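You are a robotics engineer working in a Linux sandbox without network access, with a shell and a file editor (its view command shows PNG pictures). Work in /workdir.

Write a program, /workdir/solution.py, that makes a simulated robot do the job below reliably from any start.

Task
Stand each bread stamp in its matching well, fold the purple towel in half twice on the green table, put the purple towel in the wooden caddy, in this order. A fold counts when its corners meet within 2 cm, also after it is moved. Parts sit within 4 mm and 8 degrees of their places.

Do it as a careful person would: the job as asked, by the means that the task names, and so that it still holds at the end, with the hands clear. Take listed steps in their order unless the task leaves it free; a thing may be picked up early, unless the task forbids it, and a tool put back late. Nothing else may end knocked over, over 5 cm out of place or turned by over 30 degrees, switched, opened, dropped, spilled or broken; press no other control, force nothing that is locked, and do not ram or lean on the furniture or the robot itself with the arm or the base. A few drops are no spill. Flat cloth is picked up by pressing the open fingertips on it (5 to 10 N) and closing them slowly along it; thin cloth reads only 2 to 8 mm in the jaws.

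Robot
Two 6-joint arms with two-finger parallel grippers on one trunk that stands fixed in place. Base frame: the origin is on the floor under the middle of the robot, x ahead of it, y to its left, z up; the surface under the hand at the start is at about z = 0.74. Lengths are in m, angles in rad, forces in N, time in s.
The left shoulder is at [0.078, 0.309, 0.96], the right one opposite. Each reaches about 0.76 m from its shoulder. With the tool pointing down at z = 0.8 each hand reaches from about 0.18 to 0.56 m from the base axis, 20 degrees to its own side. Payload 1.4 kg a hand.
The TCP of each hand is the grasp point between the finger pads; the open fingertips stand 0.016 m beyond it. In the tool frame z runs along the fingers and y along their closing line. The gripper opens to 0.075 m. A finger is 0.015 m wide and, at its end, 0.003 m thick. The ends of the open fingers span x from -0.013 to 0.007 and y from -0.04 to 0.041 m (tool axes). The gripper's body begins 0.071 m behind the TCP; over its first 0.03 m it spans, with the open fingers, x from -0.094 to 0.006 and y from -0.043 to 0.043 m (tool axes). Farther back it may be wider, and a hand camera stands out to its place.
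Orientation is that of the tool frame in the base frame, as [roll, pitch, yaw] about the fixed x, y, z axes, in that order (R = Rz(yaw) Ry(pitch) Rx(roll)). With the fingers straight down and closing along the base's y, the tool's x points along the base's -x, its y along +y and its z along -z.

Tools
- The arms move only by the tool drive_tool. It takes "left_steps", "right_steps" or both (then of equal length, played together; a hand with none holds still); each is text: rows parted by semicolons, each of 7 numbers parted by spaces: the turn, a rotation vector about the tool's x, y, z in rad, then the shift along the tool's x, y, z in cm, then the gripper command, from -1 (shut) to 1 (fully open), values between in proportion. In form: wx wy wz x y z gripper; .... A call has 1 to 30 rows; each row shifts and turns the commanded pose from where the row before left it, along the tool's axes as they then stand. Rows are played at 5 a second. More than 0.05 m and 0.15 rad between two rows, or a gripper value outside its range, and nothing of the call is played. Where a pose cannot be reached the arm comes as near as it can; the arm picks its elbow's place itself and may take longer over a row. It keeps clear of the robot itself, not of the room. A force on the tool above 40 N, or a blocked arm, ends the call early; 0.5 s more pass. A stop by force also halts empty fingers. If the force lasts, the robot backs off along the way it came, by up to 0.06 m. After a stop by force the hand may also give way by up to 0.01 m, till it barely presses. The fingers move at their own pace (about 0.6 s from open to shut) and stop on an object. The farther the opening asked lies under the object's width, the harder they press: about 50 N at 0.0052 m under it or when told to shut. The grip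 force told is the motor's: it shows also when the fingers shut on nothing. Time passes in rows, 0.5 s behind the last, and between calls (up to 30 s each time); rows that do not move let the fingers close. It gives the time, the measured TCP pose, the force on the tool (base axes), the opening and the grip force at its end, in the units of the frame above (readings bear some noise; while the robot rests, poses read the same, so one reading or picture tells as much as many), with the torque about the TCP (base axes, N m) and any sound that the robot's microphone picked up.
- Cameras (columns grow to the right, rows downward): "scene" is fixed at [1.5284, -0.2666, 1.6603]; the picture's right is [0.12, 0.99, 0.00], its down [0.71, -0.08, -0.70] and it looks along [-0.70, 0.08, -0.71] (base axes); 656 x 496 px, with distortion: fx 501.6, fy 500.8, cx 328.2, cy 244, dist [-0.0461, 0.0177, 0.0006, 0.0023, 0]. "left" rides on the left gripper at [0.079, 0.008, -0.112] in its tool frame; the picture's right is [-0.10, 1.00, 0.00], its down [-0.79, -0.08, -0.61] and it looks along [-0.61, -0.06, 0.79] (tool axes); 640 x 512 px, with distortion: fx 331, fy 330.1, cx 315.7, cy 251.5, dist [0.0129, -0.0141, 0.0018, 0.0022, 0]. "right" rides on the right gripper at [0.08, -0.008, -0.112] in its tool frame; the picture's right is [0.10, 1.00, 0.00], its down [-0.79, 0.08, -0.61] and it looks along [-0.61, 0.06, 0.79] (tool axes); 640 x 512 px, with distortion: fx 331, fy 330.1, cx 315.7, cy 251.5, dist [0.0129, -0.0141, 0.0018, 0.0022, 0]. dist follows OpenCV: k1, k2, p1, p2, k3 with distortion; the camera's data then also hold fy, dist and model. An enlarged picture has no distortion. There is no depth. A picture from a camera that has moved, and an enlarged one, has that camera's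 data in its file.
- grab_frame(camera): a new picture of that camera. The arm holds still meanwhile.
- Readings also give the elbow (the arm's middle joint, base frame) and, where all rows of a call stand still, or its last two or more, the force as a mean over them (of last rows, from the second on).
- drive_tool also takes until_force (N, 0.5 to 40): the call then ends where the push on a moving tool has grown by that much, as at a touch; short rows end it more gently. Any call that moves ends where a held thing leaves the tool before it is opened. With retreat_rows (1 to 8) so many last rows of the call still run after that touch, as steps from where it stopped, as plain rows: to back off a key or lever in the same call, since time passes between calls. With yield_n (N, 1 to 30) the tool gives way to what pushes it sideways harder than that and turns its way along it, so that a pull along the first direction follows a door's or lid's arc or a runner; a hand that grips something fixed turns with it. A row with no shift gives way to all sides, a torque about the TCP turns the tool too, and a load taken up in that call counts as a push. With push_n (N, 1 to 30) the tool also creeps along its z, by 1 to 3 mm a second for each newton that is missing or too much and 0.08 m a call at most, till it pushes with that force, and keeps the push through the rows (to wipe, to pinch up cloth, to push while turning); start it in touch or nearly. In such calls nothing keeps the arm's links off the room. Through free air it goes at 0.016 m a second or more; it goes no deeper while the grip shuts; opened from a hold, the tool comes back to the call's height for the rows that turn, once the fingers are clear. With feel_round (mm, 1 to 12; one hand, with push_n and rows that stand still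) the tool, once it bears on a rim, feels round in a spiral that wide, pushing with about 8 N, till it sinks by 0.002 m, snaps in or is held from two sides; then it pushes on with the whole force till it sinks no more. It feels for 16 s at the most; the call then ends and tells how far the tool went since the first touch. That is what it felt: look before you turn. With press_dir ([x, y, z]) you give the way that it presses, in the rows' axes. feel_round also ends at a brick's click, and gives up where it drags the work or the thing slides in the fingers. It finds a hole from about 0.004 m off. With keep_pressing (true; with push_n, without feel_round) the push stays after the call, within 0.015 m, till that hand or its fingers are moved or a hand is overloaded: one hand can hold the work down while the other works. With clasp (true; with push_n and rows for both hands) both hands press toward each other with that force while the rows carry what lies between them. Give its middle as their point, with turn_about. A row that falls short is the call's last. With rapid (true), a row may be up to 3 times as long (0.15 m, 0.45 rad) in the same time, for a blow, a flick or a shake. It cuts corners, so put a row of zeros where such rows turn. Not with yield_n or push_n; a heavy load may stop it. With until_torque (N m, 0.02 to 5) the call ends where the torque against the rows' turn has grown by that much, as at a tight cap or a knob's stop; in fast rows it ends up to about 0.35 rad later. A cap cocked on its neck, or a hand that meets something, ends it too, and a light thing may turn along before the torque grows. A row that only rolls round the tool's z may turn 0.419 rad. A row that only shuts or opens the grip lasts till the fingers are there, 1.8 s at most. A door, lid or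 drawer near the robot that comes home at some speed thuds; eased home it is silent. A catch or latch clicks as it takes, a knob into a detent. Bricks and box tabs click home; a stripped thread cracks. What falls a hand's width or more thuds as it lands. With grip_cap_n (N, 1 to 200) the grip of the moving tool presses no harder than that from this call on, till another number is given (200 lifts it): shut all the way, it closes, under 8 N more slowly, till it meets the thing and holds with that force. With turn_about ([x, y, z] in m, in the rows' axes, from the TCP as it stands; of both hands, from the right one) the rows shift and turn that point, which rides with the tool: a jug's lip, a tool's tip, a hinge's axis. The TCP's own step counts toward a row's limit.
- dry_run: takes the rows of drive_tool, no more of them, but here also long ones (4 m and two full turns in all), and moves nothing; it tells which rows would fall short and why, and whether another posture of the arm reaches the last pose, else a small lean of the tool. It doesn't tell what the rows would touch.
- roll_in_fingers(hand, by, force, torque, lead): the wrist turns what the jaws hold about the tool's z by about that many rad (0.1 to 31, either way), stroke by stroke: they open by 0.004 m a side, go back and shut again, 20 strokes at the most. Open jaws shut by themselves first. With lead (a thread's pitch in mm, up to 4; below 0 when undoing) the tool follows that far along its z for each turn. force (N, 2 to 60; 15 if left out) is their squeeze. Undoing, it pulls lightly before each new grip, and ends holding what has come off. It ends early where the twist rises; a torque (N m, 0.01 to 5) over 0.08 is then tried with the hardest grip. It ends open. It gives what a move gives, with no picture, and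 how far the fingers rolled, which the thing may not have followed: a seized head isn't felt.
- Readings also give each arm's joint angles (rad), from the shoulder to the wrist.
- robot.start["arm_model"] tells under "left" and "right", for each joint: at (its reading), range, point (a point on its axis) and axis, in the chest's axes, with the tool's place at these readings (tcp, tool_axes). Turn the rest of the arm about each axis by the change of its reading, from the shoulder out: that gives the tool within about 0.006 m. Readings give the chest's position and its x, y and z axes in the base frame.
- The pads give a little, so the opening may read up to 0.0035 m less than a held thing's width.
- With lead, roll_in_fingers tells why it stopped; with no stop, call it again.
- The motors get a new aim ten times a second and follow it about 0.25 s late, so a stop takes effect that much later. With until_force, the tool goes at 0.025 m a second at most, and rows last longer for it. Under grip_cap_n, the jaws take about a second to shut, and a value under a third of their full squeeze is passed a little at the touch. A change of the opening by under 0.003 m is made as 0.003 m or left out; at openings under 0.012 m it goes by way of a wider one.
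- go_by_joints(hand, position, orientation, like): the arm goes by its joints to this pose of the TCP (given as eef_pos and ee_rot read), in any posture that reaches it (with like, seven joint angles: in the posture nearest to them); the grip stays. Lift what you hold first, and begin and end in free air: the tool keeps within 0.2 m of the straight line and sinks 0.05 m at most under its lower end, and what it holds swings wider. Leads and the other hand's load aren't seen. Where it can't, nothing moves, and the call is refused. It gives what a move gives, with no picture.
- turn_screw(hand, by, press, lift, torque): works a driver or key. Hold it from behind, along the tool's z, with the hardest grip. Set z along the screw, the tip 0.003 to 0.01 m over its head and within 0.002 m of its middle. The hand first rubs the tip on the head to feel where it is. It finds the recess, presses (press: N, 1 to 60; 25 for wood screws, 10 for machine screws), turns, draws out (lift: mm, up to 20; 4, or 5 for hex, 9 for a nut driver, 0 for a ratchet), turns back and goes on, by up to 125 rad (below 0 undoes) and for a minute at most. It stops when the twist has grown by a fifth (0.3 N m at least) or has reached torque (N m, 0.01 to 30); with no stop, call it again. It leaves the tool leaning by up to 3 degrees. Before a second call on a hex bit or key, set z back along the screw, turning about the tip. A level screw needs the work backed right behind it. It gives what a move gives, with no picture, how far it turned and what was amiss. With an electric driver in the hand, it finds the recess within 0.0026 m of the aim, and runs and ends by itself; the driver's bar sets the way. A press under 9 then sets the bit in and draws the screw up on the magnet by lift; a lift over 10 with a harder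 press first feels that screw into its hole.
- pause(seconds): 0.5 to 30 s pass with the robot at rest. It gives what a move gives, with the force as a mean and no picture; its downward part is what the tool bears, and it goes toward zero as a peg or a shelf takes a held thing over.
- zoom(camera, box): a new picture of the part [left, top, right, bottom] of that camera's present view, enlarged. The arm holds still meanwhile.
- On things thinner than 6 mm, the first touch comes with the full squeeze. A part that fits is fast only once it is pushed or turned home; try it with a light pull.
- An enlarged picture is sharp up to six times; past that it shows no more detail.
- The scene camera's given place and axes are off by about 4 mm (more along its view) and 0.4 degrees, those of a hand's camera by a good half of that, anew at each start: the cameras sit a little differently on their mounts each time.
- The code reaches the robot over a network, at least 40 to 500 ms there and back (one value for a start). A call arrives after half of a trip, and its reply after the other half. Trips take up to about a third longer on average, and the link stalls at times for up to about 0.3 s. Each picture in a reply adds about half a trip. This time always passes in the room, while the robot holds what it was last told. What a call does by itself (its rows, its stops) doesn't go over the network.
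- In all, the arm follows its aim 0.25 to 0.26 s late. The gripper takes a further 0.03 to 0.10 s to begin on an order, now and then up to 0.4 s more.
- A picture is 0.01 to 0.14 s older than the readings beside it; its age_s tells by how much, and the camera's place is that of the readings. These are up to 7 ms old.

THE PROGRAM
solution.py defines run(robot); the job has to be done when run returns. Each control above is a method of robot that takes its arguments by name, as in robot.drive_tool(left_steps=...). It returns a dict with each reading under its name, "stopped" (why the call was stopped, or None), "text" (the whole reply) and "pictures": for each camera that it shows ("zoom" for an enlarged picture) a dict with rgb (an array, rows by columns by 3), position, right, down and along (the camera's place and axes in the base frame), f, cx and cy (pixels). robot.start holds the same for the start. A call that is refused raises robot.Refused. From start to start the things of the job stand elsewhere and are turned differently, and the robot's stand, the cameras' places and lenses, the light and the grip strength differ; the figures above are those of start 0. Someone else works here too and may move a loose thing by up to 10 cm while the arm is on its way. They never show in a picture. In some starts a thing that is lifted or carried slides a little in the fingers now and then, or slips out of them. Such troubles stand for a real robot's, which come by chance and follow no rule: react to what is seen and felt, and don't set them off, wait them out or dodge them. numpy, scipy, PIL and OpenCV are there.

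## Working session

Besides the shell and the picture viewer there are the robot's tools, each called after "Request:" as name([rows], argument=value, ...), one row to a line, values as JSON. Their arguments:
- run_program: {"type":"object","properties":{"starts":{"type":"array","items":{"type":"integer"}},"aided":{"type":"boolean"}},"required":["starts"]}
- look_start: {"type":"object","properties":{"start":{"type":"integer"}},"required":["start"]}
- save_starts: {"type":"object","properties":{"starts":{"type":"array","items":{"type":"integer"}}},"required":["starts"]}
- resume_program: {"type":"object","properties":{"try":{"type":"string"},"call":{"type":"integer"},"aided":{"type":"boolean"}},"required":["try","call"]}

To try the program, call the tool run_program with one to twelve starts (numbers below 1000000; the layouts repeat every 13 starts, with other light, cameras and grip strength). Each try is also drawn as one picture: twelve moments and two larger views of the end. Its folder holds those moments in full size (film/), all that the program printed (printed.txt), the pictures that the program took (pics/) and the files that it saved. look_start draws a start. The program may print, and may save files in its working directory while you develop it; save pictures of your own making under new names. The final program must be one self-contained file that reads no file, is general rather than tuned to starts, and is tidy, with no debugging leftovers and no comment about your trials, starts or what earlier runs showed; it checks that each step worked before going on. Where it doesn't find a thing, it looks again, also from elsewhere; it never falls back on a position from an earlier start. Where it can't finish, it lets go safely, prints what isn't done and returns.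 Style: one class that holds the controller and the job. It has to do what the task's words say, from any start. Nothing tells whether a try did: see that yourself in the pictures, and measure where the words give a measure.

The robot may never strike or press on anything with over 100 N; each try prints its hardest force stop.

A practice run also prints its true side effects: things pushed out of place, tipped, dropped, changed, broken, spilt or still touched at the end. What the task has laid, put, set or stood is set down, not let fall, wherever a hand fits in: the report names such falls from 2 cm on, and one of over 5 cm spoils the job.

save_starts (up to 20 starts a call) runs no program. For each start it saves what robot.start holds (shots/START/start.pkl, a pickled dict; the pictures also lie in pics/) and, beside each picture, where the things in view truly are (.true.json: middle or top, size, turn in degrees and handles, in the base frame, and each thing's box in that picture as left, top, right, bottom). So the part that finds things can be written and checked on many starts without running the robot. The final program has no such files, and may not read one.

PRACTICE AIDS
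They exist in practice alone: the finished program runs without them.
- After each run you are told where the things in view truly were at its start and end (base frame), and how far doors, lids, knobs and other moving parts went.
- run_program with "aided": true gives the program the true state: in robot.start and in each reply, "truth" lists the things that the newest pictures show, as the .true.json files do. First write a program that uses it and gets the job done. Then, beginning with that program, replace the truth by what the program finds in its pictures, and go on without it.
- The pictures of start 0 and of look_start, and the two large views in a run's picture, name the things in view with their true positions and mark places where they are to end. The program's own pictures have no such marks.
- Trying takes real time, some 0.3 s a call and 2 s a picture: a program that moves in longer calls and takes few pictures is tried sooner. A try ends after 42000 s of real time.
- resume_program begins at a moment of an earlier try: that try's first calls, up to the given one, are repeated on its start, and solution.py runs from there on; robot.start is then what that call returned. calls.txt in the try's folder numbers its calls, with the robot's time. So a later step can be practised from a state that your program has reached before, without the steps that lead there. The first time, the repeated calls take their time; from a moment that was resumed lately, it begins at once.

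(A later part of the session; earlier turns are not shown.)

```bash
cd /workdir; cat src/a_stamps.py src/a_clear.py src/b_job.py
```

```text
# ---------------------------------------------------------------- finding the stamps

def axes_along(way):
    """The least turn that takes z to this direction."""
    normal = np.cross(Z, way)
    return turn(normal / (np.linalg.norm(normal) + 1e-12) * np.arccos(np.clip(way[2], -1, 1)))


def lowest_point(kind, ways):
    """How far above its origin a stamp ends downward, for these directions from its head to its handle."""
    radius, along = stamp_profile(kind).T
    return (along * ways[..., 2:] - radius * np.hypot(ways[..., :1], ways[..., 1:2])).min(-1)


def resting_way(kind, angle):
    """The direction from head to handle of a stamp that lies flat."""
    return unit(level(angle) - (HEAD_RADIUS[kind] - 0.0124) / 0.06 * Z)


def stamp_likeness(views, kind, origins, ways):
    """How well the views' colours suit a stamp at each of these origins and directions."""
    r, total = HEAD_RADIUS[kind], 0
    band = np.array([[0.022, r * np.sin(angle), r * np.cos(angle)] for angle in np.linspace(-1, 1, 5)])
    wood = np.array([[0.031, 0, 0.6 * r], [0.045, 0, 0], [0.06, 0, 0], [0.075, 0.008, 0], [0.075, -0.008, 0], [0.087, 0, 0]])
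    beside = np.array([[0.055, 0.017, 0], [0.055, -0.017, 0], [0.08, 0.018, 0], [0.08, -0.018, 0], [0.102, 0, 0],
                       [0.02, r + 0.005, 0], [0.02, -r - 0.005, 0]])
    for view in views:
        side = unit(np.cross(ways, view.t - origins))
        frames = np.stack([ways, side, np.cross(side, ways)], 1)
        banded, wooden, clear = (project(view, origins[:, None] + points @ frames) for points in (band, wood, beside))
        banded = (chance_at(view, kind, banded).mean(1) - 0.5 * chance_at(view, kind, np.hstack([wooden[:, 1:], clear])).mean(1)).clip(0)
        wooden = (chance_at(view, WOOD, wooden) + 0.5 * chance_at(view, YELLOW, wooden) - 0.3 * chance_at(view, BOARD, wooden)).clip(0, 1)
        total += (0.1 + banded) * wooden.mean(1) ** 2 * (1.3 - chance_at(view, WOOD, clear).mean(1))
    return total


def stamp_guesses(views, kind, others, allowed):
    """Likely poses of a stamp: its band is put on streaks of its colour, and its handle every way that it can rest."""
    ways = [Z] + [resting_way(kind, angle) for angle in np.arange(0, 6.2, 0.2)]
    ways = np.array(ways + [turn(tilt * level(angle)) @ Z for tilt in (0.35, 1.3, 1.9) for angle in np.arange(0, 6.2, 0.4 / np.sin(tilt))])
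    origins, guesses = [], []
    for view in views:
        streak = (cv2.blur(view.chance[kind], (3, 3)) - cv2.blur(view.chance[kind], (17, 17)))[::2, ::2]
        pixels = 2.0 * np.argwhere(streak > 0.12)[np.argsort(-streak[streak > 0.12]), ::-1]
        pixels = pixels[allowed(on_level(view, pixels, TABLE_Z + 0.025))]
        _, colour, owner = cast(view, pixels, others)
        pixels = pixels[(colour != kind) & ~np.isin(owner, [i for i, body in enumerate(others) if not len(body.boxes)])][:300]
        sight = unit(rays(view, pixels))[:, None]
        front = 0.022 * ways + HEAD_RADIUS[kind] * unit(np.cross(ways, np.cross(ways, sight)))
        for floor in TABLE_Z + np.array([0, 0.01]):
            depth = (floor - lowest_point(kind, ways) + front[..., 2] - view.t[2]) / sight[..., 2]
            origins.append((view.t + depth[..., None] * sight - front).reshape(-1, 3))
    origins = np.vstack(origins)
    ways = np.tile(ways, (len(origins) // len(ways), 1))
    scores = stamp_likeness(views, kind, origins, ways) * allowed(origins + 0.06 * ways) * np.where(ways[:, 2] == 1, 1.2, 1)
    while len(guesses) < 6 and scores.max(initial=0) > 0.3 * max([score for score, _ in guesses], default=0.05):
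        origin, way = origins[scores.argmax()], ways[scores.argmax()]
        guesses.append((scores.max(), stamp_body(kind, axes_along(way), origin)))
        scores *= (np.linalg.norm(origins - origin, axis=1) > 0.012) | (ways @ way < 0.95)
    return [stamp for _, stamp in guesses]


def align_stamp(views, stamp, others, reaches, shift=0.004, spin=0.1):
    """Moves a stamp to where the views show it, as far as is likely for these spreads of its shift and its turn."""
    axes, middle = stamp.R, placed(stamp, 0.05 * Z)

    def put(values):
        stamp.R = turn(values[3:]) @ axes
        stamp.t = middle + values[:3] - 0.05 * stamp.R[:, 2]

    return align(views, stamp, put, np.zeros(6), np.r_[shift * np.ones(3), spin * np.ones(3)], reaches, others)


def let_rest(views, stamp, others):
    """Makes a stamp that nearly stands or lies flat do so exactly, on what is under it."""
    middle, way = placed(stamp, 0.05 * Z), stamp.R[:, 2]
    floor = TABLE_Z + max([body.boxes[0, 5] for body in others if len(body.boxes) and covers(body, stamp.t + 0.02 * way)], default=0)
    for wanted in (Z, resting_way(stamp.kind, heading(way))):
        if wanted @ way > 0.993 and abs(stamp.t[2] + lowest_point(stamp.kind, way) - floor) < 0.007:
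            stamp.R, stamp.t = axes_along(wanted), flat(middle - 0.05 * wanted) + (floor - TABLE_Z - lowest_point(stamp.kind, wanted)) * Z
            align_stamp(views, stamp, others, (5, 2), [0.005, 0.005, 1e-6], [1e-5, 1e-5, 0.1])


def score_stamp(views, stamp, others, reaches):
    """Fits a stamp to the views; returns how well its outline and its colours then suit them."""
    share = align_stamp(views, stamp, others, reaches).share
    return share * stamp_likeness(views, stamp.kind, stamp.t[None], stamp.R[None, :, 2])[0]


def find_stamp(views, kind, others, allowed):
    """The stamp of this kind that suits the views best, with its score."""
    guesses = stamp_guesses(views, kind, others, allowed)
    for stamp in guesses:
        stamp.score = score_stamp(views, stamp, others, (6, 4, 2))
    return max(guesses, key=lambda stamp: stamp.score, default=Record(score=0))


# ---------------------------------------------------------------- keeping clear

def hand_points(opening):
    """Points on the fingers, the gripper's body and the camera, in the tool's frame."""
    points = []
    for z, back, thickness in FINGER_SECTIONS:
        for x, y in product(np.linspace(back, 0.008, int((0.008 - back) / 0.013) + 2), opening / 2 + np.array([0, thickness])):
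            points += [(x, y, z), (x, -y, z)]
    points += product(np.linspace(-0.094, 0.006, 8), np.linspace(-0.043, 0.043, 6), [-0.071])
    points += product((-0.094, 0.006), np.linspace(-0.043, 0.043, 6), [-0.087])
    points += product(np.linspace(-0.015, 0.07, 8), (-0.008, 0.008), [-0.117])
    points += [(x, y, z) for x, z in ((0.073, -0.12), (0.092, -0.107), (0.103, -0.124)) for y in (-0.02, -0.007, 0.007, 0.02)]
    return np.array(points)


def stamp_points(stamp):
    """Points on a stamp's surface."""
    rings = [[radius * level(angle) + along * Z for angle in np.arange(12) * np.pi / 6] for radius, along in stamp_profile(stamp.kind)]
    return placed(stamp, np.vstack([rings[i] for i in (1, 3, 6, 8, 10)]))


def gaps(points, bodies):
    """Roughly how far points stay from the table and from these bodies, up to 2 cm."""
    gap = np.minimum(points[..., 2] - TABLE_Z, 0.02)
    for body in bodies:
        near = points[..., 2] < body.t[2] + (0.05 if len(body.boxes) else 0.115)
        local = (points[near] - body.t) @ body.R
        if len(body.boxes):
            found = np.maximum(body.boxes[:, :3] - local[:, None], local[:, None] - body.boxes[:, 3:6]).max(2).min(1)
        else:
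            radius, along = stamp_profile(body.kind)[1:-1].T
            found = np.maximum(np.hypot(*local.T[:2]) - np.interp(local[:, 2], along, radius), abs(local[:, 2] - 0.046) - 0.046)
        gap[near] = np.minimum(gap[near], found)
    return gap


def hand_gaps(positions, axes, opening, bodies):
    """How far the hand stays from everything at each pose; its fingertips may come down to what a thing lies on."""
    points = hand_points(opening)
    return gaps(positions[:, None] + points @ axes.transpose(0, 2, 1) + 0.01 * (points[:, 2:] > -0.015) * Z, bodies).min(1)


def backing(axes):
    """The way along which the open fingers leave a stamp, and come to it."""
    return unit(Z - axes[..., 2])

# ---------------------------------------------------------------- the controller and the job

class Job:
    def __init__(self, robot):
        self.robot, self.reading = robot, robot.start
        self.error = {hand: np.zeros(15) for hand in SIDE}
        self.aim = {hand: self.read_pose(hand) for hand in SIDE}
        self.goal = {hand: Step(*self.aim[hand], FULL_OPENING, 0.0) for hand in SIDE}
        self.trim = {hand: np.zeros(6) for hand in SIDE}
        self.scene_fix = np.eye(3), np.zeros(3)
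        self.overview = self.caddy = self.board = self.table_corner = self.held = self.packet = None
        self.stamps = {}

    # ---- moving

    def read_pose(self, hand):
        return np.array(self.reading[hand + "_eef_pos"]), Rotation.from_euler("xyz", self.reading[hand + "_ee_rot"]).as_matrix()

    def width(self, hand):
        return self.reading[hand + "_width"]

    def true_pose(self, hand, q):
        """Where the tool truly is when the joints read these angles."""
        position, axes = pose_of(hand, q + self.error[hand][JOINTS])
        return position + self.error[hand][BASE], axes

    def joints(self, hand, position, axes):
        """What the joints read when the tool truly is at this pose."""
        return joints_of(hand, position - self.error[hand][BASE], axes, self.error[hand][JOINTS])[0]

    def pose(self, hand):
        """Where the tool truly is."""
        return self.true_pose(hand, joints_of(hand, *self.read_pose(hand))[0])

    def room(self, hand, position, axes):
        """The room to the limits of reach at a true pose; below 0 the pose can't be reached."""
        return joints_of(hand, position - self.error[hand][BASE], axes, self.error[hand][JOINTS])[1]

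    def drive(self, plans, pace=0.045, **options):
        """Leads one hand or both through lists of steps; returns why the robot stopped, or None."""
        rows = {hand: [self.goal[hand]] for hand in plans}
        for stage in zip(*plans.values()):
            count = 1
            for hand, wish in zip(plans, stage):
                start = rows[hand][-1]
                end = start._replace(**{name: value for name, value in wish._asdict().items() if value is not None})
                rows[hand].append(end)
                count = max(count, wish.rows or 1, np.linalg.norm(end.position - start.position) / pace + abs(end.push - start.push) / 4,
                            np.linalg.norm(turn_between(start.axes, end.axes)) / 0.135 + abs(end.push - start.push) / 7)
            for row in rows.values():
                row[-1:] = [between(*row[-2:], part) for part in np.linspace(0, 1, int(np.ceil(count)) + 1)[1:]]
        for hand, row in rows.items():
            if min(self.room(hand, step.position, step.axes) for step in row[1:]) < -0.02:
                raise Trouble(f"the {hand} hand can't reach that far")
        for first in range(1, len(row), 30):
            steps = {hand + "_steps": ";".join(self.row_to(hand, step) for step in row[first:first + 30]) for hand, row in rows.items()}
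            self.reading = self.robot.drive_tool(**steps, **options)
            stop = self.reading["stopped"] or ("out of reach" if "out of reach" in self.reading["text"] else None)
            if stop:
                for hand in plans:
                    self.take_over(hand)
                return stop
        return None

    def lead(self, plans, pace=0.045):
        """Drives through steps that nothing should stop."""
        stop = self.drive(plans, pace)
        if stop:
            raise Trouble(f"a hand was stopped: {stop}")

    def row_to(self, hand, step):
        """The row that leads on to a step. To push down, the soft joints are aimed as far past it as they will yield."""
        q = self.joints(hand, step.position, step.axes) + self.trim[hand]
        if step.push:
            heights = np.array([fingertips(*self.true_pose(hand, q + 1e-4 * one))[2] for one in np.eye(7, 6)])
            q = q - step.push * (heights[:6] - heights[6]) / 1e-4 / JOINT_STIFFNESS
        (position, axes), (old_position, old_axes) = pose_of(hand, q), self.aim[hand]
        self.aim[hand], self.goal[hand] = (position, axes), step
        row = *turn_between(old_axes, axes), *(100 * (position - old_position) @ old_axes), 2 * step.opening / FULL_OPENING - 1
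        return " ".join(f"{value:.5f}" for value in row)

    def take_over(self, hand):
        """Goes on from where the tool is, as the robot does after a stop."""
        self.aim[hand], self.trim[hand] = self.read_pose(hand), np.zeros(6)
        self.goal[hand] = Step(*self.pose(hand), self.goal[hand].opening, 0.0)

    def sweep(self, hand, start, end, count=None):
        """Steps that lead from one step to another by even turns of the joints."""
        first, last = self.joints(hand, *start[:2]), self.joints(hand, *end[:2])
        count = count or int(abs(last - first).max() / 0.25) + 1
        return [Step(*self.true_pose(hand, q), end.opening, end.push) for q in np.linspace(first, last, count + 1)[1:]]

    def swing(self, targets):
        """Sweeps of equal length that lead each hand to its target."""
        count = max(len(self.sweep(hand, self.goal[hand], target)) for hand, target in targets.items())
        return {hand: self.sweep(hand, self.goal[hand], target, count) for hand, target in targets.items()}

    def rest_pose(self, hand):
        position = np.array([0.24, 0.42 * SIDE[hand], 1.06])
        return position, tool_axes(heading(position - shoulder(hand)), 0.3)

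    def park(self, *hands):
        self.drive(self.swing({hand: Step(*self.rest_pose(hand), FULL_OPENING) for hand in hands}))

    # ---- looking

    def scene_view(self, point=None, width=None):
        """A picture from the scene camera: all of it, or enlarged to this width around a point."""
        if point is None:
            picture = self.robot.grab_frame(camera="scene")["pictures"]["scene"]
        else:
            size = np.array(self.overview.image.shape[1::-1])
            half = np.minimum(width * self.overview.K[0, 0] / np.linalg.norm(point - self.overview.t) / 2, size[0] / 2) * size / size[0]
            middle = np.clip(project(self.overview, point), half, size - half)
            picture = self.robot.zoom(camera="scene", box=[int(value) for value in (*(middle - half), *(middle + half))])["pictures"]["zoom"]
        view = make_view(picture)
        view.R, view.t = self.scene_fix[0] @ view.R, view.t + self.scene_fix[1]
        if point is None:
            self.overview = view
        return view

    def hand_view(self, hand):
        view = make_view(self.robot.grab_frame(camera=hand)["pictures"][hand])
        position, axes = self.read_pose(hand)
        view.hand, view.joints = hand, joints_of(hand, position, axes)[0]
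        view.mount = axes.T @ view.R, (view.t - position) @ axes
        view.R, view.t = self.hand_camera(view)
        return view

    def mounted(self, view):
        """The true axes and place, in the tool's frame, of the camera that took a hand's picture."""
        (axes, origin), error = view.mount, self.error[view.hand]
        return axes @ turn(error[CAMERA_TURN]), origin + axes @ error[CAMERA_SHIFT]

    def hand_camera(self, view):
        (position, axes), (mount_axes, mount_origin) = self.true_pose(view.hand, view.joints), self.mounted(view)
        return axes @ mount_axes, position + axes @ mount_origin

    def look_at(self, hand, point, distance, tilt=0.0, roll=0.0, swerve=0.0):
        """A hand's picture that has the point in the part that the fingers leave free."""
        for swerve, tilt, distance in product(swerve * np.linspace(1, 0, 6), np.arange(tilt, 1.2, 0.1), distance + np.arange(3) * 0.05):
            axes = tool_axes(heading(point - shoulder(hand)) + swerve, tilt, roll)
            position = point - axes @ (distance * np.array([-0.34, 0, 0.94]) + [0.079, 0, -0.112])
            if position[2] > TABLE_Z + 0.15 and self.room(hand, position, axes) > 0.08:
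                self.drive({hand: self.swing({hand: Step(position, axes, FULL_OPENING)})[hand] + [Step(rows=1)]})
                return self.hand_view(hand)
        raise Trouble(f"the {hand} hand has no view of {point.round(2)}")

    # ---- calibration

    def find_caddy(self):
        """Finds the caddy with the scene camera; returns the enlarged view of it."""
        axes, origin = find_rectangle(self.scene_view(), (WOOD, WHITE), (0.145, 0.14), TABLE_Z + 0.015)
        view, fits = self.scene_view(origin, 0.62), []
        for quarter in range(4):
            caddy = caddy_body(axes @ turn(quarter * np.pi / 2 * Z), origin)
            caddy.t = on_level(view, project(view, origin) + best_shift(view, caddy, 24)[0], TABLE_Z)
            align_flat([view], caddy, (14, 8, 4))
            fits.append((best_shift(view, caddy, 0)[1], caddy))
        score, self.caddy = max(fits, key=lambda fit: fit[0])
        if score < 0.45:
            raise Trouble("the caddy was not found")
        align_flat([view], self.caddy, (3, 2))
        return view

    def calibrate(self):
        """Finds the errors of both arms and of the scene camera, and the caddy's place, from views of the caddy."""
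        self.park(*SIDE)
        scene, sightings, finger_ends = self.find_caddy(), [], []
        for hand in (RIGHT, LEFT):
            views = [self.hand_view(hand)]
            for distance, tilt, roll in ((0.36, 0.0, 0.0), (0.3, 0.5, 0.8), (0.32, 0.4, -0.8)):
                views.append(self.look_at(hand, placed(self.caddy, 0.03 * Y), distance, tilt, roll))
                fit = align_camera(views[-1], self.caddy, 50)
                if fit.share > 0.5 and fit.count > 250:
                    spread = np.linalg.inv(fit.certainty) + np.diag(np.repeat([0.002, 0.0006], 3) ** 2)
                    sightings.append((views[-1], np.linalg.cholesky(np.linalg.inv(spread)).T))
                    self.fit_errors(sightings, finger_ends)
            pixels = fingertip_pixels(views)
            finger_ends += [(views[0], pixels)] * (pixels is not None)
            self.park(hand)
        if min(sum(view.hand == hand for view, _ in sightings) for hand in SIDE) < 2:
            raise Trouble("the hands' cameras don't see the caddy well")
        axes, origin = scene.R, scene.t
        shift, spin = self.fit_errors(sightings, finger_ends)
        self.caddy.R, self.caddy.t = spin @ self.caddy.R, self.caddy.t + shift
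        align_camera(scene, self.caddy, 50, (0.01, 0.012))
        self.scene_fix = scene.R @ axes.T @ self.scene_fix[0], scene.t - origin + self.scene_fix[1]
        self.table_corner = near_right_corner(self.scene_view(), self.caddy.t)

    def fit_errors(self, sightings, finger_ends):
        """Fits the arms' errors to where the hands' cameras saw the caddy and their own fingers.

        Returns the shift and the turn of the caddy that go with them.
        """
        def residuals(values):
            self.error = {LEFT: values[:15], RIGHT: values[15:30]}
            shift, spin = np.array([*values[30:32], 0]), turn(values[32] * Z)
            misses = [values / np.r_[ERROR_SPREAD, ERROR_SPREAD, 0.015, 0.015, 0.006]]
            for hand in SIDE:  # pointing down ahead of its shoulder, a hand is within millimetres of where it reads
                ahead = shoulder(hand) + [0.34, 0, -0.11]
                misses.append((self.true_pose(hand, joints_of(hand, ahead, tool_axes(0, 0))[0])[0] - ahead) / 0.004)
            for view, weight in sightings:
                axes, origin = self.hand_camera(view)
                misses.append(weight @ np.r_[turn_between(spin @ view.R, axes), origin - spin @ (view.t - self.caddy.t) - self.caddy.t - shift])
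            for view, pixels in finger_ends:
                axes, origin = self.mounted(view)
                misses.append((project(Record(K=view.K, R=axes, t=origin), FINGER_ENDS) - pixels).ravel() / 0.5)
            return np.concatenate(misses)

        solution = least_squares(residuals, np.zeros(33), x_scale=0.01, loss="soft_l1", f_scale=2)
        self.fit_log = solution
        residuals(solution.x)
        for hand in SIDE:
            self.goal[hand] = Step(*self.true_pose(hand, joints_of(hand, *self.aim[hand])[0]), *self.goal[hand][2:])
        return np.array([*solution.x[30:32], 0]), turn(solution.x[32] * Z)
```

```bash
cd /workdir; cat src/c_a_stamps.py src/c_b_stamps.py
```

```text
    # ---- planning the moves of the stamps

    def bodies(self, without=None):
        return [self.caddy, self.board] + [stamp for kind, stamp in self.stamps.items() if kind != without]

    def well(self, kind):
        return placed(self.caddy, WELLS[kind])

    def in_well(self, stamp):
        miss = stamp.t - self.well(stamp.kind)
        return np.hypot(*miss[:2]) < 0.008 and abs(miss[2]) < 0.008 and stamp.R[2, 2] > 0.985

    def pose_costs(self, positions, axes, opening, bodies):
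        """How tight, in reach and in space, these poses of the left hand are, along with the ways to and from them."""
        shifts = 0 * Z, 0.03 * Z, 0.03 * backing(axes), HOVER * backing(axes)
        room, gap = np.min([self.room(LEFT, positions + shift, axes) for shift in shifts], 0), np.full(len(axes), 0.02)
        for shift in shifts:
            open_ = (room > 0.03) & (gap > 0.003)
            gap[open_] = np.minimum(gap[open_], hand_gaps((positions + shift)[open_], axes[open_], opening, bodies))
        return np.where((room > 0.03) & (gap > 0.003), 4 * (0.25 - room).clip(0) + 150 * (0.011 - gap).clip(0), np.inf)

    def grasps(self, stamp):
        """The ways to take a stamp, cheapest first: of each sort, tilt and side the best. A firm one suits to stand it up."""
        way, stands = stamp.R[:, 2], stamp.R[2, 2] > 0.7
        angles = np.array(list(product(np.radians(np.arange(-35, 65, 3)), np.arange(36) * np.pi / 18)))
        level_axes = np.array([tool_axes(heading(way) + azimuth, tilt) for tilt, azimuth in angles])
        sorts = [(0, 0.066, 0, 0, 0.048, True)]  # cost, place along the stamp and along the fingers, roll about the stamp, opening, firm
        if not stands:
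            wide = min(FULL_OPENING, 2 * HEAD_RADIUS[stamp.kind] + 0.02)
            sorts += [(0.3, 0.052, 0, 0, 0.048, True), (0.3, 0.066, 0, 0, 0.07, False), (1, 0.018, 0, 0, wide, False)]
            sorts += [(cost, along, 0.007, roll, wide, False) for cost, along in ((2, 0.018), (4, 0.011)) for roll in (0, 0.4, -0.4)]
        floor, found = stamp.t[2] + lowest_point(stamp.kind, way), []
        for cost, along, depth, roll, opening, firm in sorts:
            axes = (axes_along(way) if stands else turn(roll * way)) @ level_axes
            positions, skew = placed(stamp, along * Z) - axes @ [-0.003 + 0.7 * depth, 0, depth], abs(np.arcsin(axes[:, :, 1] @ way))
            lowest = floor + 0.002 - 0.016 * axes[:, 2, 2] + abs(axes[:, 2, :2]) @ [0.008, opening / 2]
            positions[:, 2] = np.maximum(positions[:, 2], lowest)
            some = np.flatnonzero(skew < (0.01 if firm else 0.9 if along > 0.03 else 0.4))
            slant = np.arccos(-axes[some, :, 2] @ way) if firm and not stands else angles[some, 0]
            costs = cost + 2 * skew[some] + 0.8 * abs(slant - 0.35) + self.pose_costs(positions[some], axes[some], opening, self.bodies())
            groups = angles[some, 0] + 10 * (not stands) * (np.cos(angles[some, 1]) > 0)
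            for group in set(groups[costs < np.inf]):
                best = np.where(groups == group, costs, np.inf).argmin()
                found.append(Record(cost=costs[best], step=Step(positions[some[best]], axes[some[best]], opening), firm=firm, along=along))
        return sorted(found, key=lambda grasp: grasp.cost)

    def placings(self, stamp, step, goals, upright):
        """The cheapest ways to set a stamp, held as by this step, on one of the goals: standing, or else lying."""
        way = stamp.R[:, 2]
        wanted = Z if upright else resting_way(stamp.kind, heading(way))
        spins = np.array([turn(angle * Z) for angle in np.arange(-18, 18) * np.pi / 18] * len(goals))
        turns, goals = spins @ axes_along(wanted) @ axes_along(way).T, np.repeat(goals, 36, 0)
        origins = goals - 0.046 * turns @ way * [1, 1, 0] - lowest_point(stamp.kind, wanted) * Z
        positions, axes = origins + turns @ (step.position - stamp.t), turns @ step.axes
        costs = self.pose_costs(positions, axes, step.opening, self.bodies(stamp.kind))
        costs += 0.15 * abs(self.joints(LEFT, positions, axes) - self.joints(LEFT, *step[:2])).max(1)
        if not upright:  # lying across the way from the shoulder, and not far from it, a stamp is easily stood up
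            out = goals - flat(shoulder(LEFT))
            costs += 10 * abs(np.linalg.norm(out, axis=1) - 0.42) + abs((unit(out) * (turns @ way)).sum(1))
        return [Record(cost=costs[i], step=Step(positions[i], axes[i], 0.0), goal=goals[i], stamp=stamp_body(stamp.kind, turns[i] @ stamp.R, origins[i]))
                for i in np.argsort(costs)[:6] if costs[i] < np.inf]

    def free_spots(self, kind):
        """Places on the table, left of the caddy, with room for a stamp and the hand."""
        spots = table_grid(self.table_corner + [0.22, TABLE_LENGTH - 0.25, 0], (0.15, 0.18), 0.03, 0).reshape(-1, 3)
        rings = spots[:, None] + np.array([reach * level(angle) + height * Z for reach in (0, 0.025, 0.05) for angle in range(6) for height in (0.008, 0.02)])
        spots = spots[gaps(rings, self.bodies(kind)).min(1) > 0.006]
        return spots[np.argsort(abs(np.linalg.norm(spots - flat(shoulder(LEFT)), axis=1) - 0.42))[:12]]

    def standing_move(self, stamp, goals):
        """The cheapest move that stands a stamp on one of the goals, or None."""
        best = None
        for grasp in self.grasps(stamp):
            if grasp.firm and (best is None or grasp.cost < best.cost):
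                for placing in self.placings(stamp, grasp.step, goals, True)[:1]:
                    if best is None or grasp.cost + placing.cost < best.cost:
                        best = Record(cost=grasp.cost + placing.cost, stamp=stamp, grasp=grasp, goals=placing.goal[None], upright=True)
        return best

    def fetching_move(self, stamp, spots):
        """The move that lays a stamp where it can best be stood up, or None."""
        choices = [(grasp.cost + placing.cost, grasp, placing) for grasp in self.grasps(stamp)[:8]
                   for placing in self.placings(stamp, grasp.step, spots, False)[:1]]
        for cost, grasp, placing in sorted(choices, key=lambda choice: choice[0]):
            return Record(cost=cost, stamp=stamp, grasp=grasp, goals=spots, upright=False)
        return None

    def move_for(self, stamp, stage):
        """A stamp's move into its well (stage 0), to stand on the table (1) or to lie within easy reach (2)."""
        goals = self.free_spots(stamp.kind) if stage else self.well(stamp.kind)[None]
        move = len(goals) and (self.fetching_move if stage == 2 else self.standing_move)(stamp, goals)
        if move:
            move.cost += 2 * stage - 0.15 * stamp.kind
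        return move

    def next_move(self, stamps):
        """The best move among these stamps; the far wells come first, as nearer stamps would hide them."""
        moves = []
        for stage in range(3):
            if min([move.cost for move in moves], default=np.inf) > 2 * stage:
                moves += filter(None, [self.move_for(stamp, stage) for stamp in stamps if stage < 2 or stamp.R[2, 2] <= 0.7])
        if not moves:
            raise Trouble("there is no way to take the " + " or the ".join(STAMP_NAMES[stamp.kind] for stamp in stamps) + " stamp")
        return min(moves, key=lambda move: move.cost)

    # ---- handling the stamps

    def follow_caddy(self, scene):
        """Follows the caddy, and the stamps in it, to where a view from the scene camera shows it; returns how far that is."""
        old, moved, seated = self.caddy, Record(**vars(self.caddy)), self.seated()
        shift, score = best_shift(scene, moved, 60, seated)
        if score > 1.2 * best_shift(scene, moved, 2, seated)[1]:
            moved.t = on_level(scene, project(scene, moved.t) + shift, TABLE_Z)
        fit = align_flat([scene], moved, others=seated)
        self.note(caddy_share=fit.share, moved=moved.t - self.caddy.t, shift=shift, score=score)
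        if fit.share < 0.35:
            self.find_caddy()
        elif np.linalg.norm(moved.t - old.t) > 0.002:
            self.caddy = moved
        self.stamps.update({stamp.kind: self.in_its_well(stamp.kind) for stamp in seated})
        return np.linalg.norm(self.caddy.t - old.t)

    def in_its_well(self, kind):
        return stamp_body(kind, np.eye(3), self.well(kind))

    def seated(self):
        return [stamp for stamp in self.stamps.values() if self.in_well(stamp)]

    def survey(self):
        """Finds the caddy, the board and every stamp, looking from more sides while one is missing."""
        middle, seated = placed(self.caddy, np.array([0.04, 0.17, 0.03])), [stamp.kind for stamp in self.seated()]
        views = [self.scene_view(middle, 0.78)]
        self.follow_caddy(views[0])
        self.stamps, self.board = {}, board_body(*find_rectangle(views[0], (BOARD, WHITE, WOOD), (0.16, 0.04), TABLE_Z + 0.01, [self.caddy]))
        align_flat(views, self.board, others=[self.caddy])

        def on_table(points):
            return (points[:, 0] > self.table_corner[0] - 0.02) & (abs(points - middle) < [0.38, 0.4, 1]).all(1)

        def beside_caddy(points):
            return on_table(points) & ~covers(self.caddy, points)

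        for point, swerve, allowed in ((self.board.t - 0.04 * Y, 1.2, beside_caddy), (self.well(WHITE), 1.2, on_table), (middle, -0.6, on_table)):
            views.append(self.look_at(LEFT, flat(point) + 0.03 * Z, 0.36, 0.4, swerve=swerve))
            self.fix_view(views[-1], [self.in_its_well(kind) for kind in seated])
            for kind in (RED, BLUE, GREEN, WHITE, YELLOW):
                if kind not in self.stamps:
                    at_home = self.in_its_well(kind)
                    score = score_stamp(views, at_home, self.bodies(), (3, 2)) + 0.1 * (kind in seated)
                    stamp = find_stamp(views, kind, self.bodies(), allowed)
                    self.note(kind=kind, score=stamp.score, seated=score, off=at_home.t - self.well(kind))
                    if score > max(0.12, 0.5 * stamp.score) and self.in_well(at_home):
                        self.stamps[kind] = self.in_its_well(kind)
                    elif stamp.score > 0.3:
                        let_rest(views, stamp, self.bodies())
                        self.stamps[kind] = stamp
            if len(self.stamps) == len(WELLS):
                break

    def fix_view(self, view, others=()):
        """Corrects the camera of a hand's picture by the caddy; returns whether that is seen well enough."""
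        axes, origin = view.R, view.t
        fit = align_camera(view, self.caddy, 12, (0.015, 0.003), others)
        self.note(caddy=fit.share, count=fit.count, values=fit.values)
        if fit.share < 0.5 or fit.count < 100:
            view.R, view.t = axes, origin
        return view.t is not origin

    def go(self, *steps, pace=0.035):
        self.lead({LEFT: steps}, pace)

    def settle(self, step, back, within):
        """Brings the tool to a step from a little way back, till it truly rests there.

        The soft joints stop short by their friction, but alike each time that they come the same way.
        """
        for tries in range(4):
            self.go(step._replace(position=step.position + back, rows=2), step, pace=0.015)
            (position, axes), goal = self.pose(LEFT), self.goal[LEFT]
            miss = (position - goal.position) * [1, 1, 0.4]
            if tries == 3 or np.linalg.norm(miss) + 0.05 * np.linalg.norm(turn_between(axes, goal.axes)) < within:
                return
            self.trim[LEFT] = self.trim[LEFT] + (0.9 - 0.15 * tries) * (self.joints(LEFT, *goal[:2]) - self.joints(LEFT, position, axes)).clip(-0.04, 0.04)

    def raised(self, step, rise, hand=LEFT):
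        """The step moved up, and toward the shoulder as far as the arm's reach asks for."""
        inward = unit(flat(shoulder(hand)) - flat(step.position))
        positions = step.position + rise * (Z + np.arange(0, 2, 0.1)[:, None] * inward)
        return step._replace(position=positions[(self.room(hand, positions, step.axes) > 0.02).argmax()])

    def travel(self, hand, end):
        """Leads a hand, with the stamp that it may hold, to a step by the lowest way that keeps clear."""
        self.trim[hand], start = np.zeros(6), self.goal[hand]
        end = end._replace(opening=start.opening if end.opening is None else end.opening, push=0.0)
        bodies, routes = self.bodies(self.held and self.held.kind), []
        for top in min(start.position[2], end.position[2]) + np.arange(0.01, 0.2, 0.02):
            up, down = (self.raised(step, max(0, top - step.position[2]), hand) for step in (start, end))
            corners = [start, up, *self.sweep(hand, up, down), end]
            poses = [between(*pair, part) for pair in zip(corners, corners[1:]) for part in np.linspace(0, 1, 7)[1:]]
            positions, axes = np.array([pose.position for pose in poses]), np.array([pose.axes for pose in poses])
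            gap = hand_gaps(positions, axes, end.opening if self.held is None else self.width(hand), bodies)
            if self.held:
                gap = np.minimum(gap, gaps(positions[:, None] + stamp_points(self.held) @ axes.transpose(0, 2, 1), bodies).min(1))
            away = np.minimum(*(np.linalg.norm(positions - step.position, axis=1) for step in (start, end)))
            lack = (np.minimum(0.014, 0.3 * away) - gap).max() + 10 * max(0, -self.room(hand, positions, axes).min())
            routes.append((max(lack, 0) + 0.001 * top, corners))
            if lack <= 0:
                break
        self.note(routes=len(routes), lack=lack)
        self.lead({hand: min(routes, key=lambda route: route[0])[1][1:]}, 0.028 if self.held else 0.04)

    def see_held(self, view):
        """Notes how the stamp sits in the hand, from a picture; returns it as it hangs in the room."""
        pose, others, fits = self.pose(LEFT), self.bodies(self.held.kind), []
        for swing, slide in product((0, 0.2, -0.2, 0.45, -0.45), (0, 0.008, -0.008, 0.017)):
            stamp = carried(self.held, HAND, (pose[0], pose[1] @ turn(swing * Y)))
            stamp.t = stamp.t - slide * stamp.R[:, 2]
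            fit = align_stamp([view], stamp, others, (10, 5, 3, 2), 0.002, 0.1)
            fits.append((fit.share * (fit.count > 25) - 0.1 * abs(swing) - 3 * abs(slide), stamp))
            if fits[0][0] > 0.4:
                break
        share, stamp = max(fits, key=lambda fit: fit[0])
        self.note(held=share, first=fits[0][0], count=fit.count)
        if share < 0.2 or self.width(LEFT) < 0.012:
            raise Trouble(f"the {STAMP_NAMES[stamp.kind]} stamp is not seen in the hand")
        self.held = carried(stamp, pose, HAND)
        return stamp

    def take(self, stamp, grasp):
        """Looks at a stamp from close by, grips it where it is now and lifts it."""
        step, others = grasp.step, self.bodies(stamp.kind)
        self.travel(LEFT, step._replace(position=step.position + HOVER * backing(step.axes)))
        view, seen = self.hand_view(LEFT), stamp_body(stamp.kind, stamp.R, stamp.t)
        seen.t = seen.t + view.R[:, :2] @ best_shift(view, seen, 20, others)[0] / view.K[0, 0] * np.linalg.norm(seen.t - view.t)
        fit = align_stamp([view], seen, others, (6, 4, 2), 0.002, [0.01, 0.01, 0.05])
        self.note(seen=fit.share, count=fit.count, shift=seen.t - stamp.t, way=seen.R[:, 2])
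        if fit.share < 0.35 or seen.R[:, 2] @ stamp.R[:, 2] < 0.97:
            raise Trouble(f"the {STAMP_NAMES[stamp.kind]} stamp is not where it was")
        self.stamps[stamp.kind] = seen
        spin = turn(np.cross(stamp.R[:, 2], seen.R[:, 2]))
        position, axes = seen.t + spin @ (step.position - stamp.t), spin @ step.axes
        self.settle(Step(position + 0.012 * backing(axes), axes), 0.03 * backing(axes), 0.003)
        self.go(Step(position - 0.002 * Z))
        self.held = carried(seen, self.pose(LEFT), HAND)
        self.held.t[1] -= placed(self.held, grasp.along * Z)[1]
        self.go(Step(opening=0.0), Step(rows=1))
        if self.width(LEFT) < 0.012:
            self.held = None
            raise Trouble(f"the fingers missed the {STAMP_NAMES[stamp.kind]} stamp")
        self.trim[LEFT] = np.zeros(6)
        self.go(self.raised(self.goal[LEFT], 0.035), pace=0.018)

    def put(self, goals, upright, opening):
        """Carries the stamp over one of the goals, aims it there by the hand's picture and sets it down."""
        stamp = self.see_held(self.hand_view(LEFT)) if upright else carried(self.held, HAND, self.pose(LEFT))
        placings = self.placings(stamp, Step(*self.pose(LEFT), opening), goals, upright)
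        if not placings:
            raise Trouble(f"the {STAMP_NAMES[stamp.kind]} stamp sits badly in the hand")
        step, goal, into_well = placings[0].step, placings[0].goal, covers(self.caddy, placings[0].goal)
        rise = 0.023 if into_well else 0.008
        self.travel(LEFT, self.raised(step, rise + 0.012))
        for _ in range(5):
            position, axes = self.pose(LEFT)
            if upright:
                view, up = self.hand_view(LEFT), Z
                stamp = self.see_held(view)
                if into_well:
                    goal, up = self.see_well(view, stamp)
                spin = turn(np.cross(stamp.R[:, 2], up))
                step = Step(goal + spin @ (position - stamp.t), spin @ axes)
                self.note(fix=step.position + rise * Z - position, spin=turn_between(axes, step.axes))
            self.settle(step._replace(position=step.position + rise * Z), 0.02 * Z, 0.0013 if into_well else 0.004)
            if np.linalg.norm(turn_between(axes, step.axes)) < 0.12:
                self.go(Step(step.position + 0.004 * Z), Step(step.position - 0.004 * Z), pace=0.008)
                self.note(over=self.pose(LEFT)[0] - step.position)
                if self.pose(LEFT)[0][2] < step.position[2] + 0.007:
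                    return self.release(opening)
                self.go(self.raised(step, rise + 0.015))
        raise Trouble(f"the {STAMP_NAMES[stamp.kind]} stamp does not go down at its place")

    def see_well(self, view, stamp):
        """The bottom of a stamp's well and the way up from it, as seen from the hand that holds the stamp."""
        fixed = Record(**vars(view))
        if not self.fix_view(fixed, [stamp, *self.bodies(stamp.kind)[1:]]):
            raise Trouble("the caddy is not where it was")
        caddy = carried(self.caddy, (fixed.t, fixed.R), (view.t, view.R))
        return placed(caddy, WELLS[stamp.kind]), caddy.R[:, 2]

    def release(self, opening):
        """Lets go of the stamp, backs off and checks that it stays as it was set."""
        stamp, (position, axes) = carried(self.held, HAND, self.pose(LEFT)), self.goal[LEFT][:2]
        kind, into_well = stamp.kind, np.linalg.norm(stamp.t - self.well(stamp.kind)) < 0.015
        self.stamps[kind], self.held = self.in_its_well(kind) if into_well else stamp, None
        self.go(Step(opening=opening), Step(position + 0.03 * backing(axes)), Step(position + HOVER * backing(axes)), pace=0.018)
        view, stamp, others = self.hand_view(LEFT), Record(**vars(self.stamps[kind])), self.bodies(kind)
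        if into_well:
            self.fix_view(view, self.bodies()[1:])
        fit = align_stamp([view], stamp, others, (10, 5, 3, 2), 0.002, 0.05)
        self.note(left=fit.share, count=fit.count, values=fit.values, well=stamp.t - self.well(kind))
        if fit.share < 0.35 or into_well and not self.in_well(stamp):
            raise Trouble(f"the {STAMP_NAMES[kind]} stamp did not stay as it was set")
        if not into_well:
            let_rest([view], stamp, others)
            self.stamps[kind] = stamp

    def set_stamp_down(self):
        """Puts a stamp that the left hand may still hold on the table, if need be right where it is."""
        for upright in (True, False):
            if self.held and self.width(LEFT) > 0.012:
                with suppress(Trouble):
                    self.put(self.free_spots(self.held.kind), upright, 0.06)
        if self.held and self.width(LEFT) > 0.012:
            height = stamp_points(carried(self.held, HAND, self.pose(LEFT)))[:, 2].min() - TABLE_Z
            with suppress(Trouble):
                self.drive({LEFT: [Step(self.goal[LEFT].position - height * Z)]}, until_force=8)
        self.held = None

    def clear_hand(self, hand):
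        """Opens a hand as far as it takes to let go, and lifts it clear."""
        self.trim[hand], step = np.zeros(6), self.goal[hand]
        steps = [Step(opening=max(step.opening, min(FULL_OPENING, self.width(hand) + 0.018)))]
        if step.position[2] < TABLE_Z + 0.12:
            step = self.raised(step._replace(position=step.position - 0.025 * step.axes[:, 2], opening=None, push=0.0), 0.025, hand)
            steps += [step, self.raised(step, max(0, TABLE_Z + 0.19 - step.position[2]), hand)]
        with suppress(Trouble):
            self.drive({hand: steps}, 0.025)

    def stand_stamps(self):
        """Brings every stamp into its well, and looks at all of them again after a mishap and at the end."""
        for _ in range(4):
            try:
                self.survey()
                if len(self.seated()) == len(WELLS):
                    return self.park(LEFT)
                for _ in range(12):
                    waiting = [stamp for stamp in self.stamps.values() if not self.in_well(stamp)]
                    if waiting:
                        move = self.next_move(waiting)
                        self.take(move.stamp, move.grasp)
                        self.put(move.goals, move.upright, move.grasp.step.opening)
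            except Trouble as trouble:
                print(f"Looking again: {trouble}.")
            self.set_stamp_down()
            self.clear_hand(LEFT)
        raise Trouble("not every stamp stands in its well")
```

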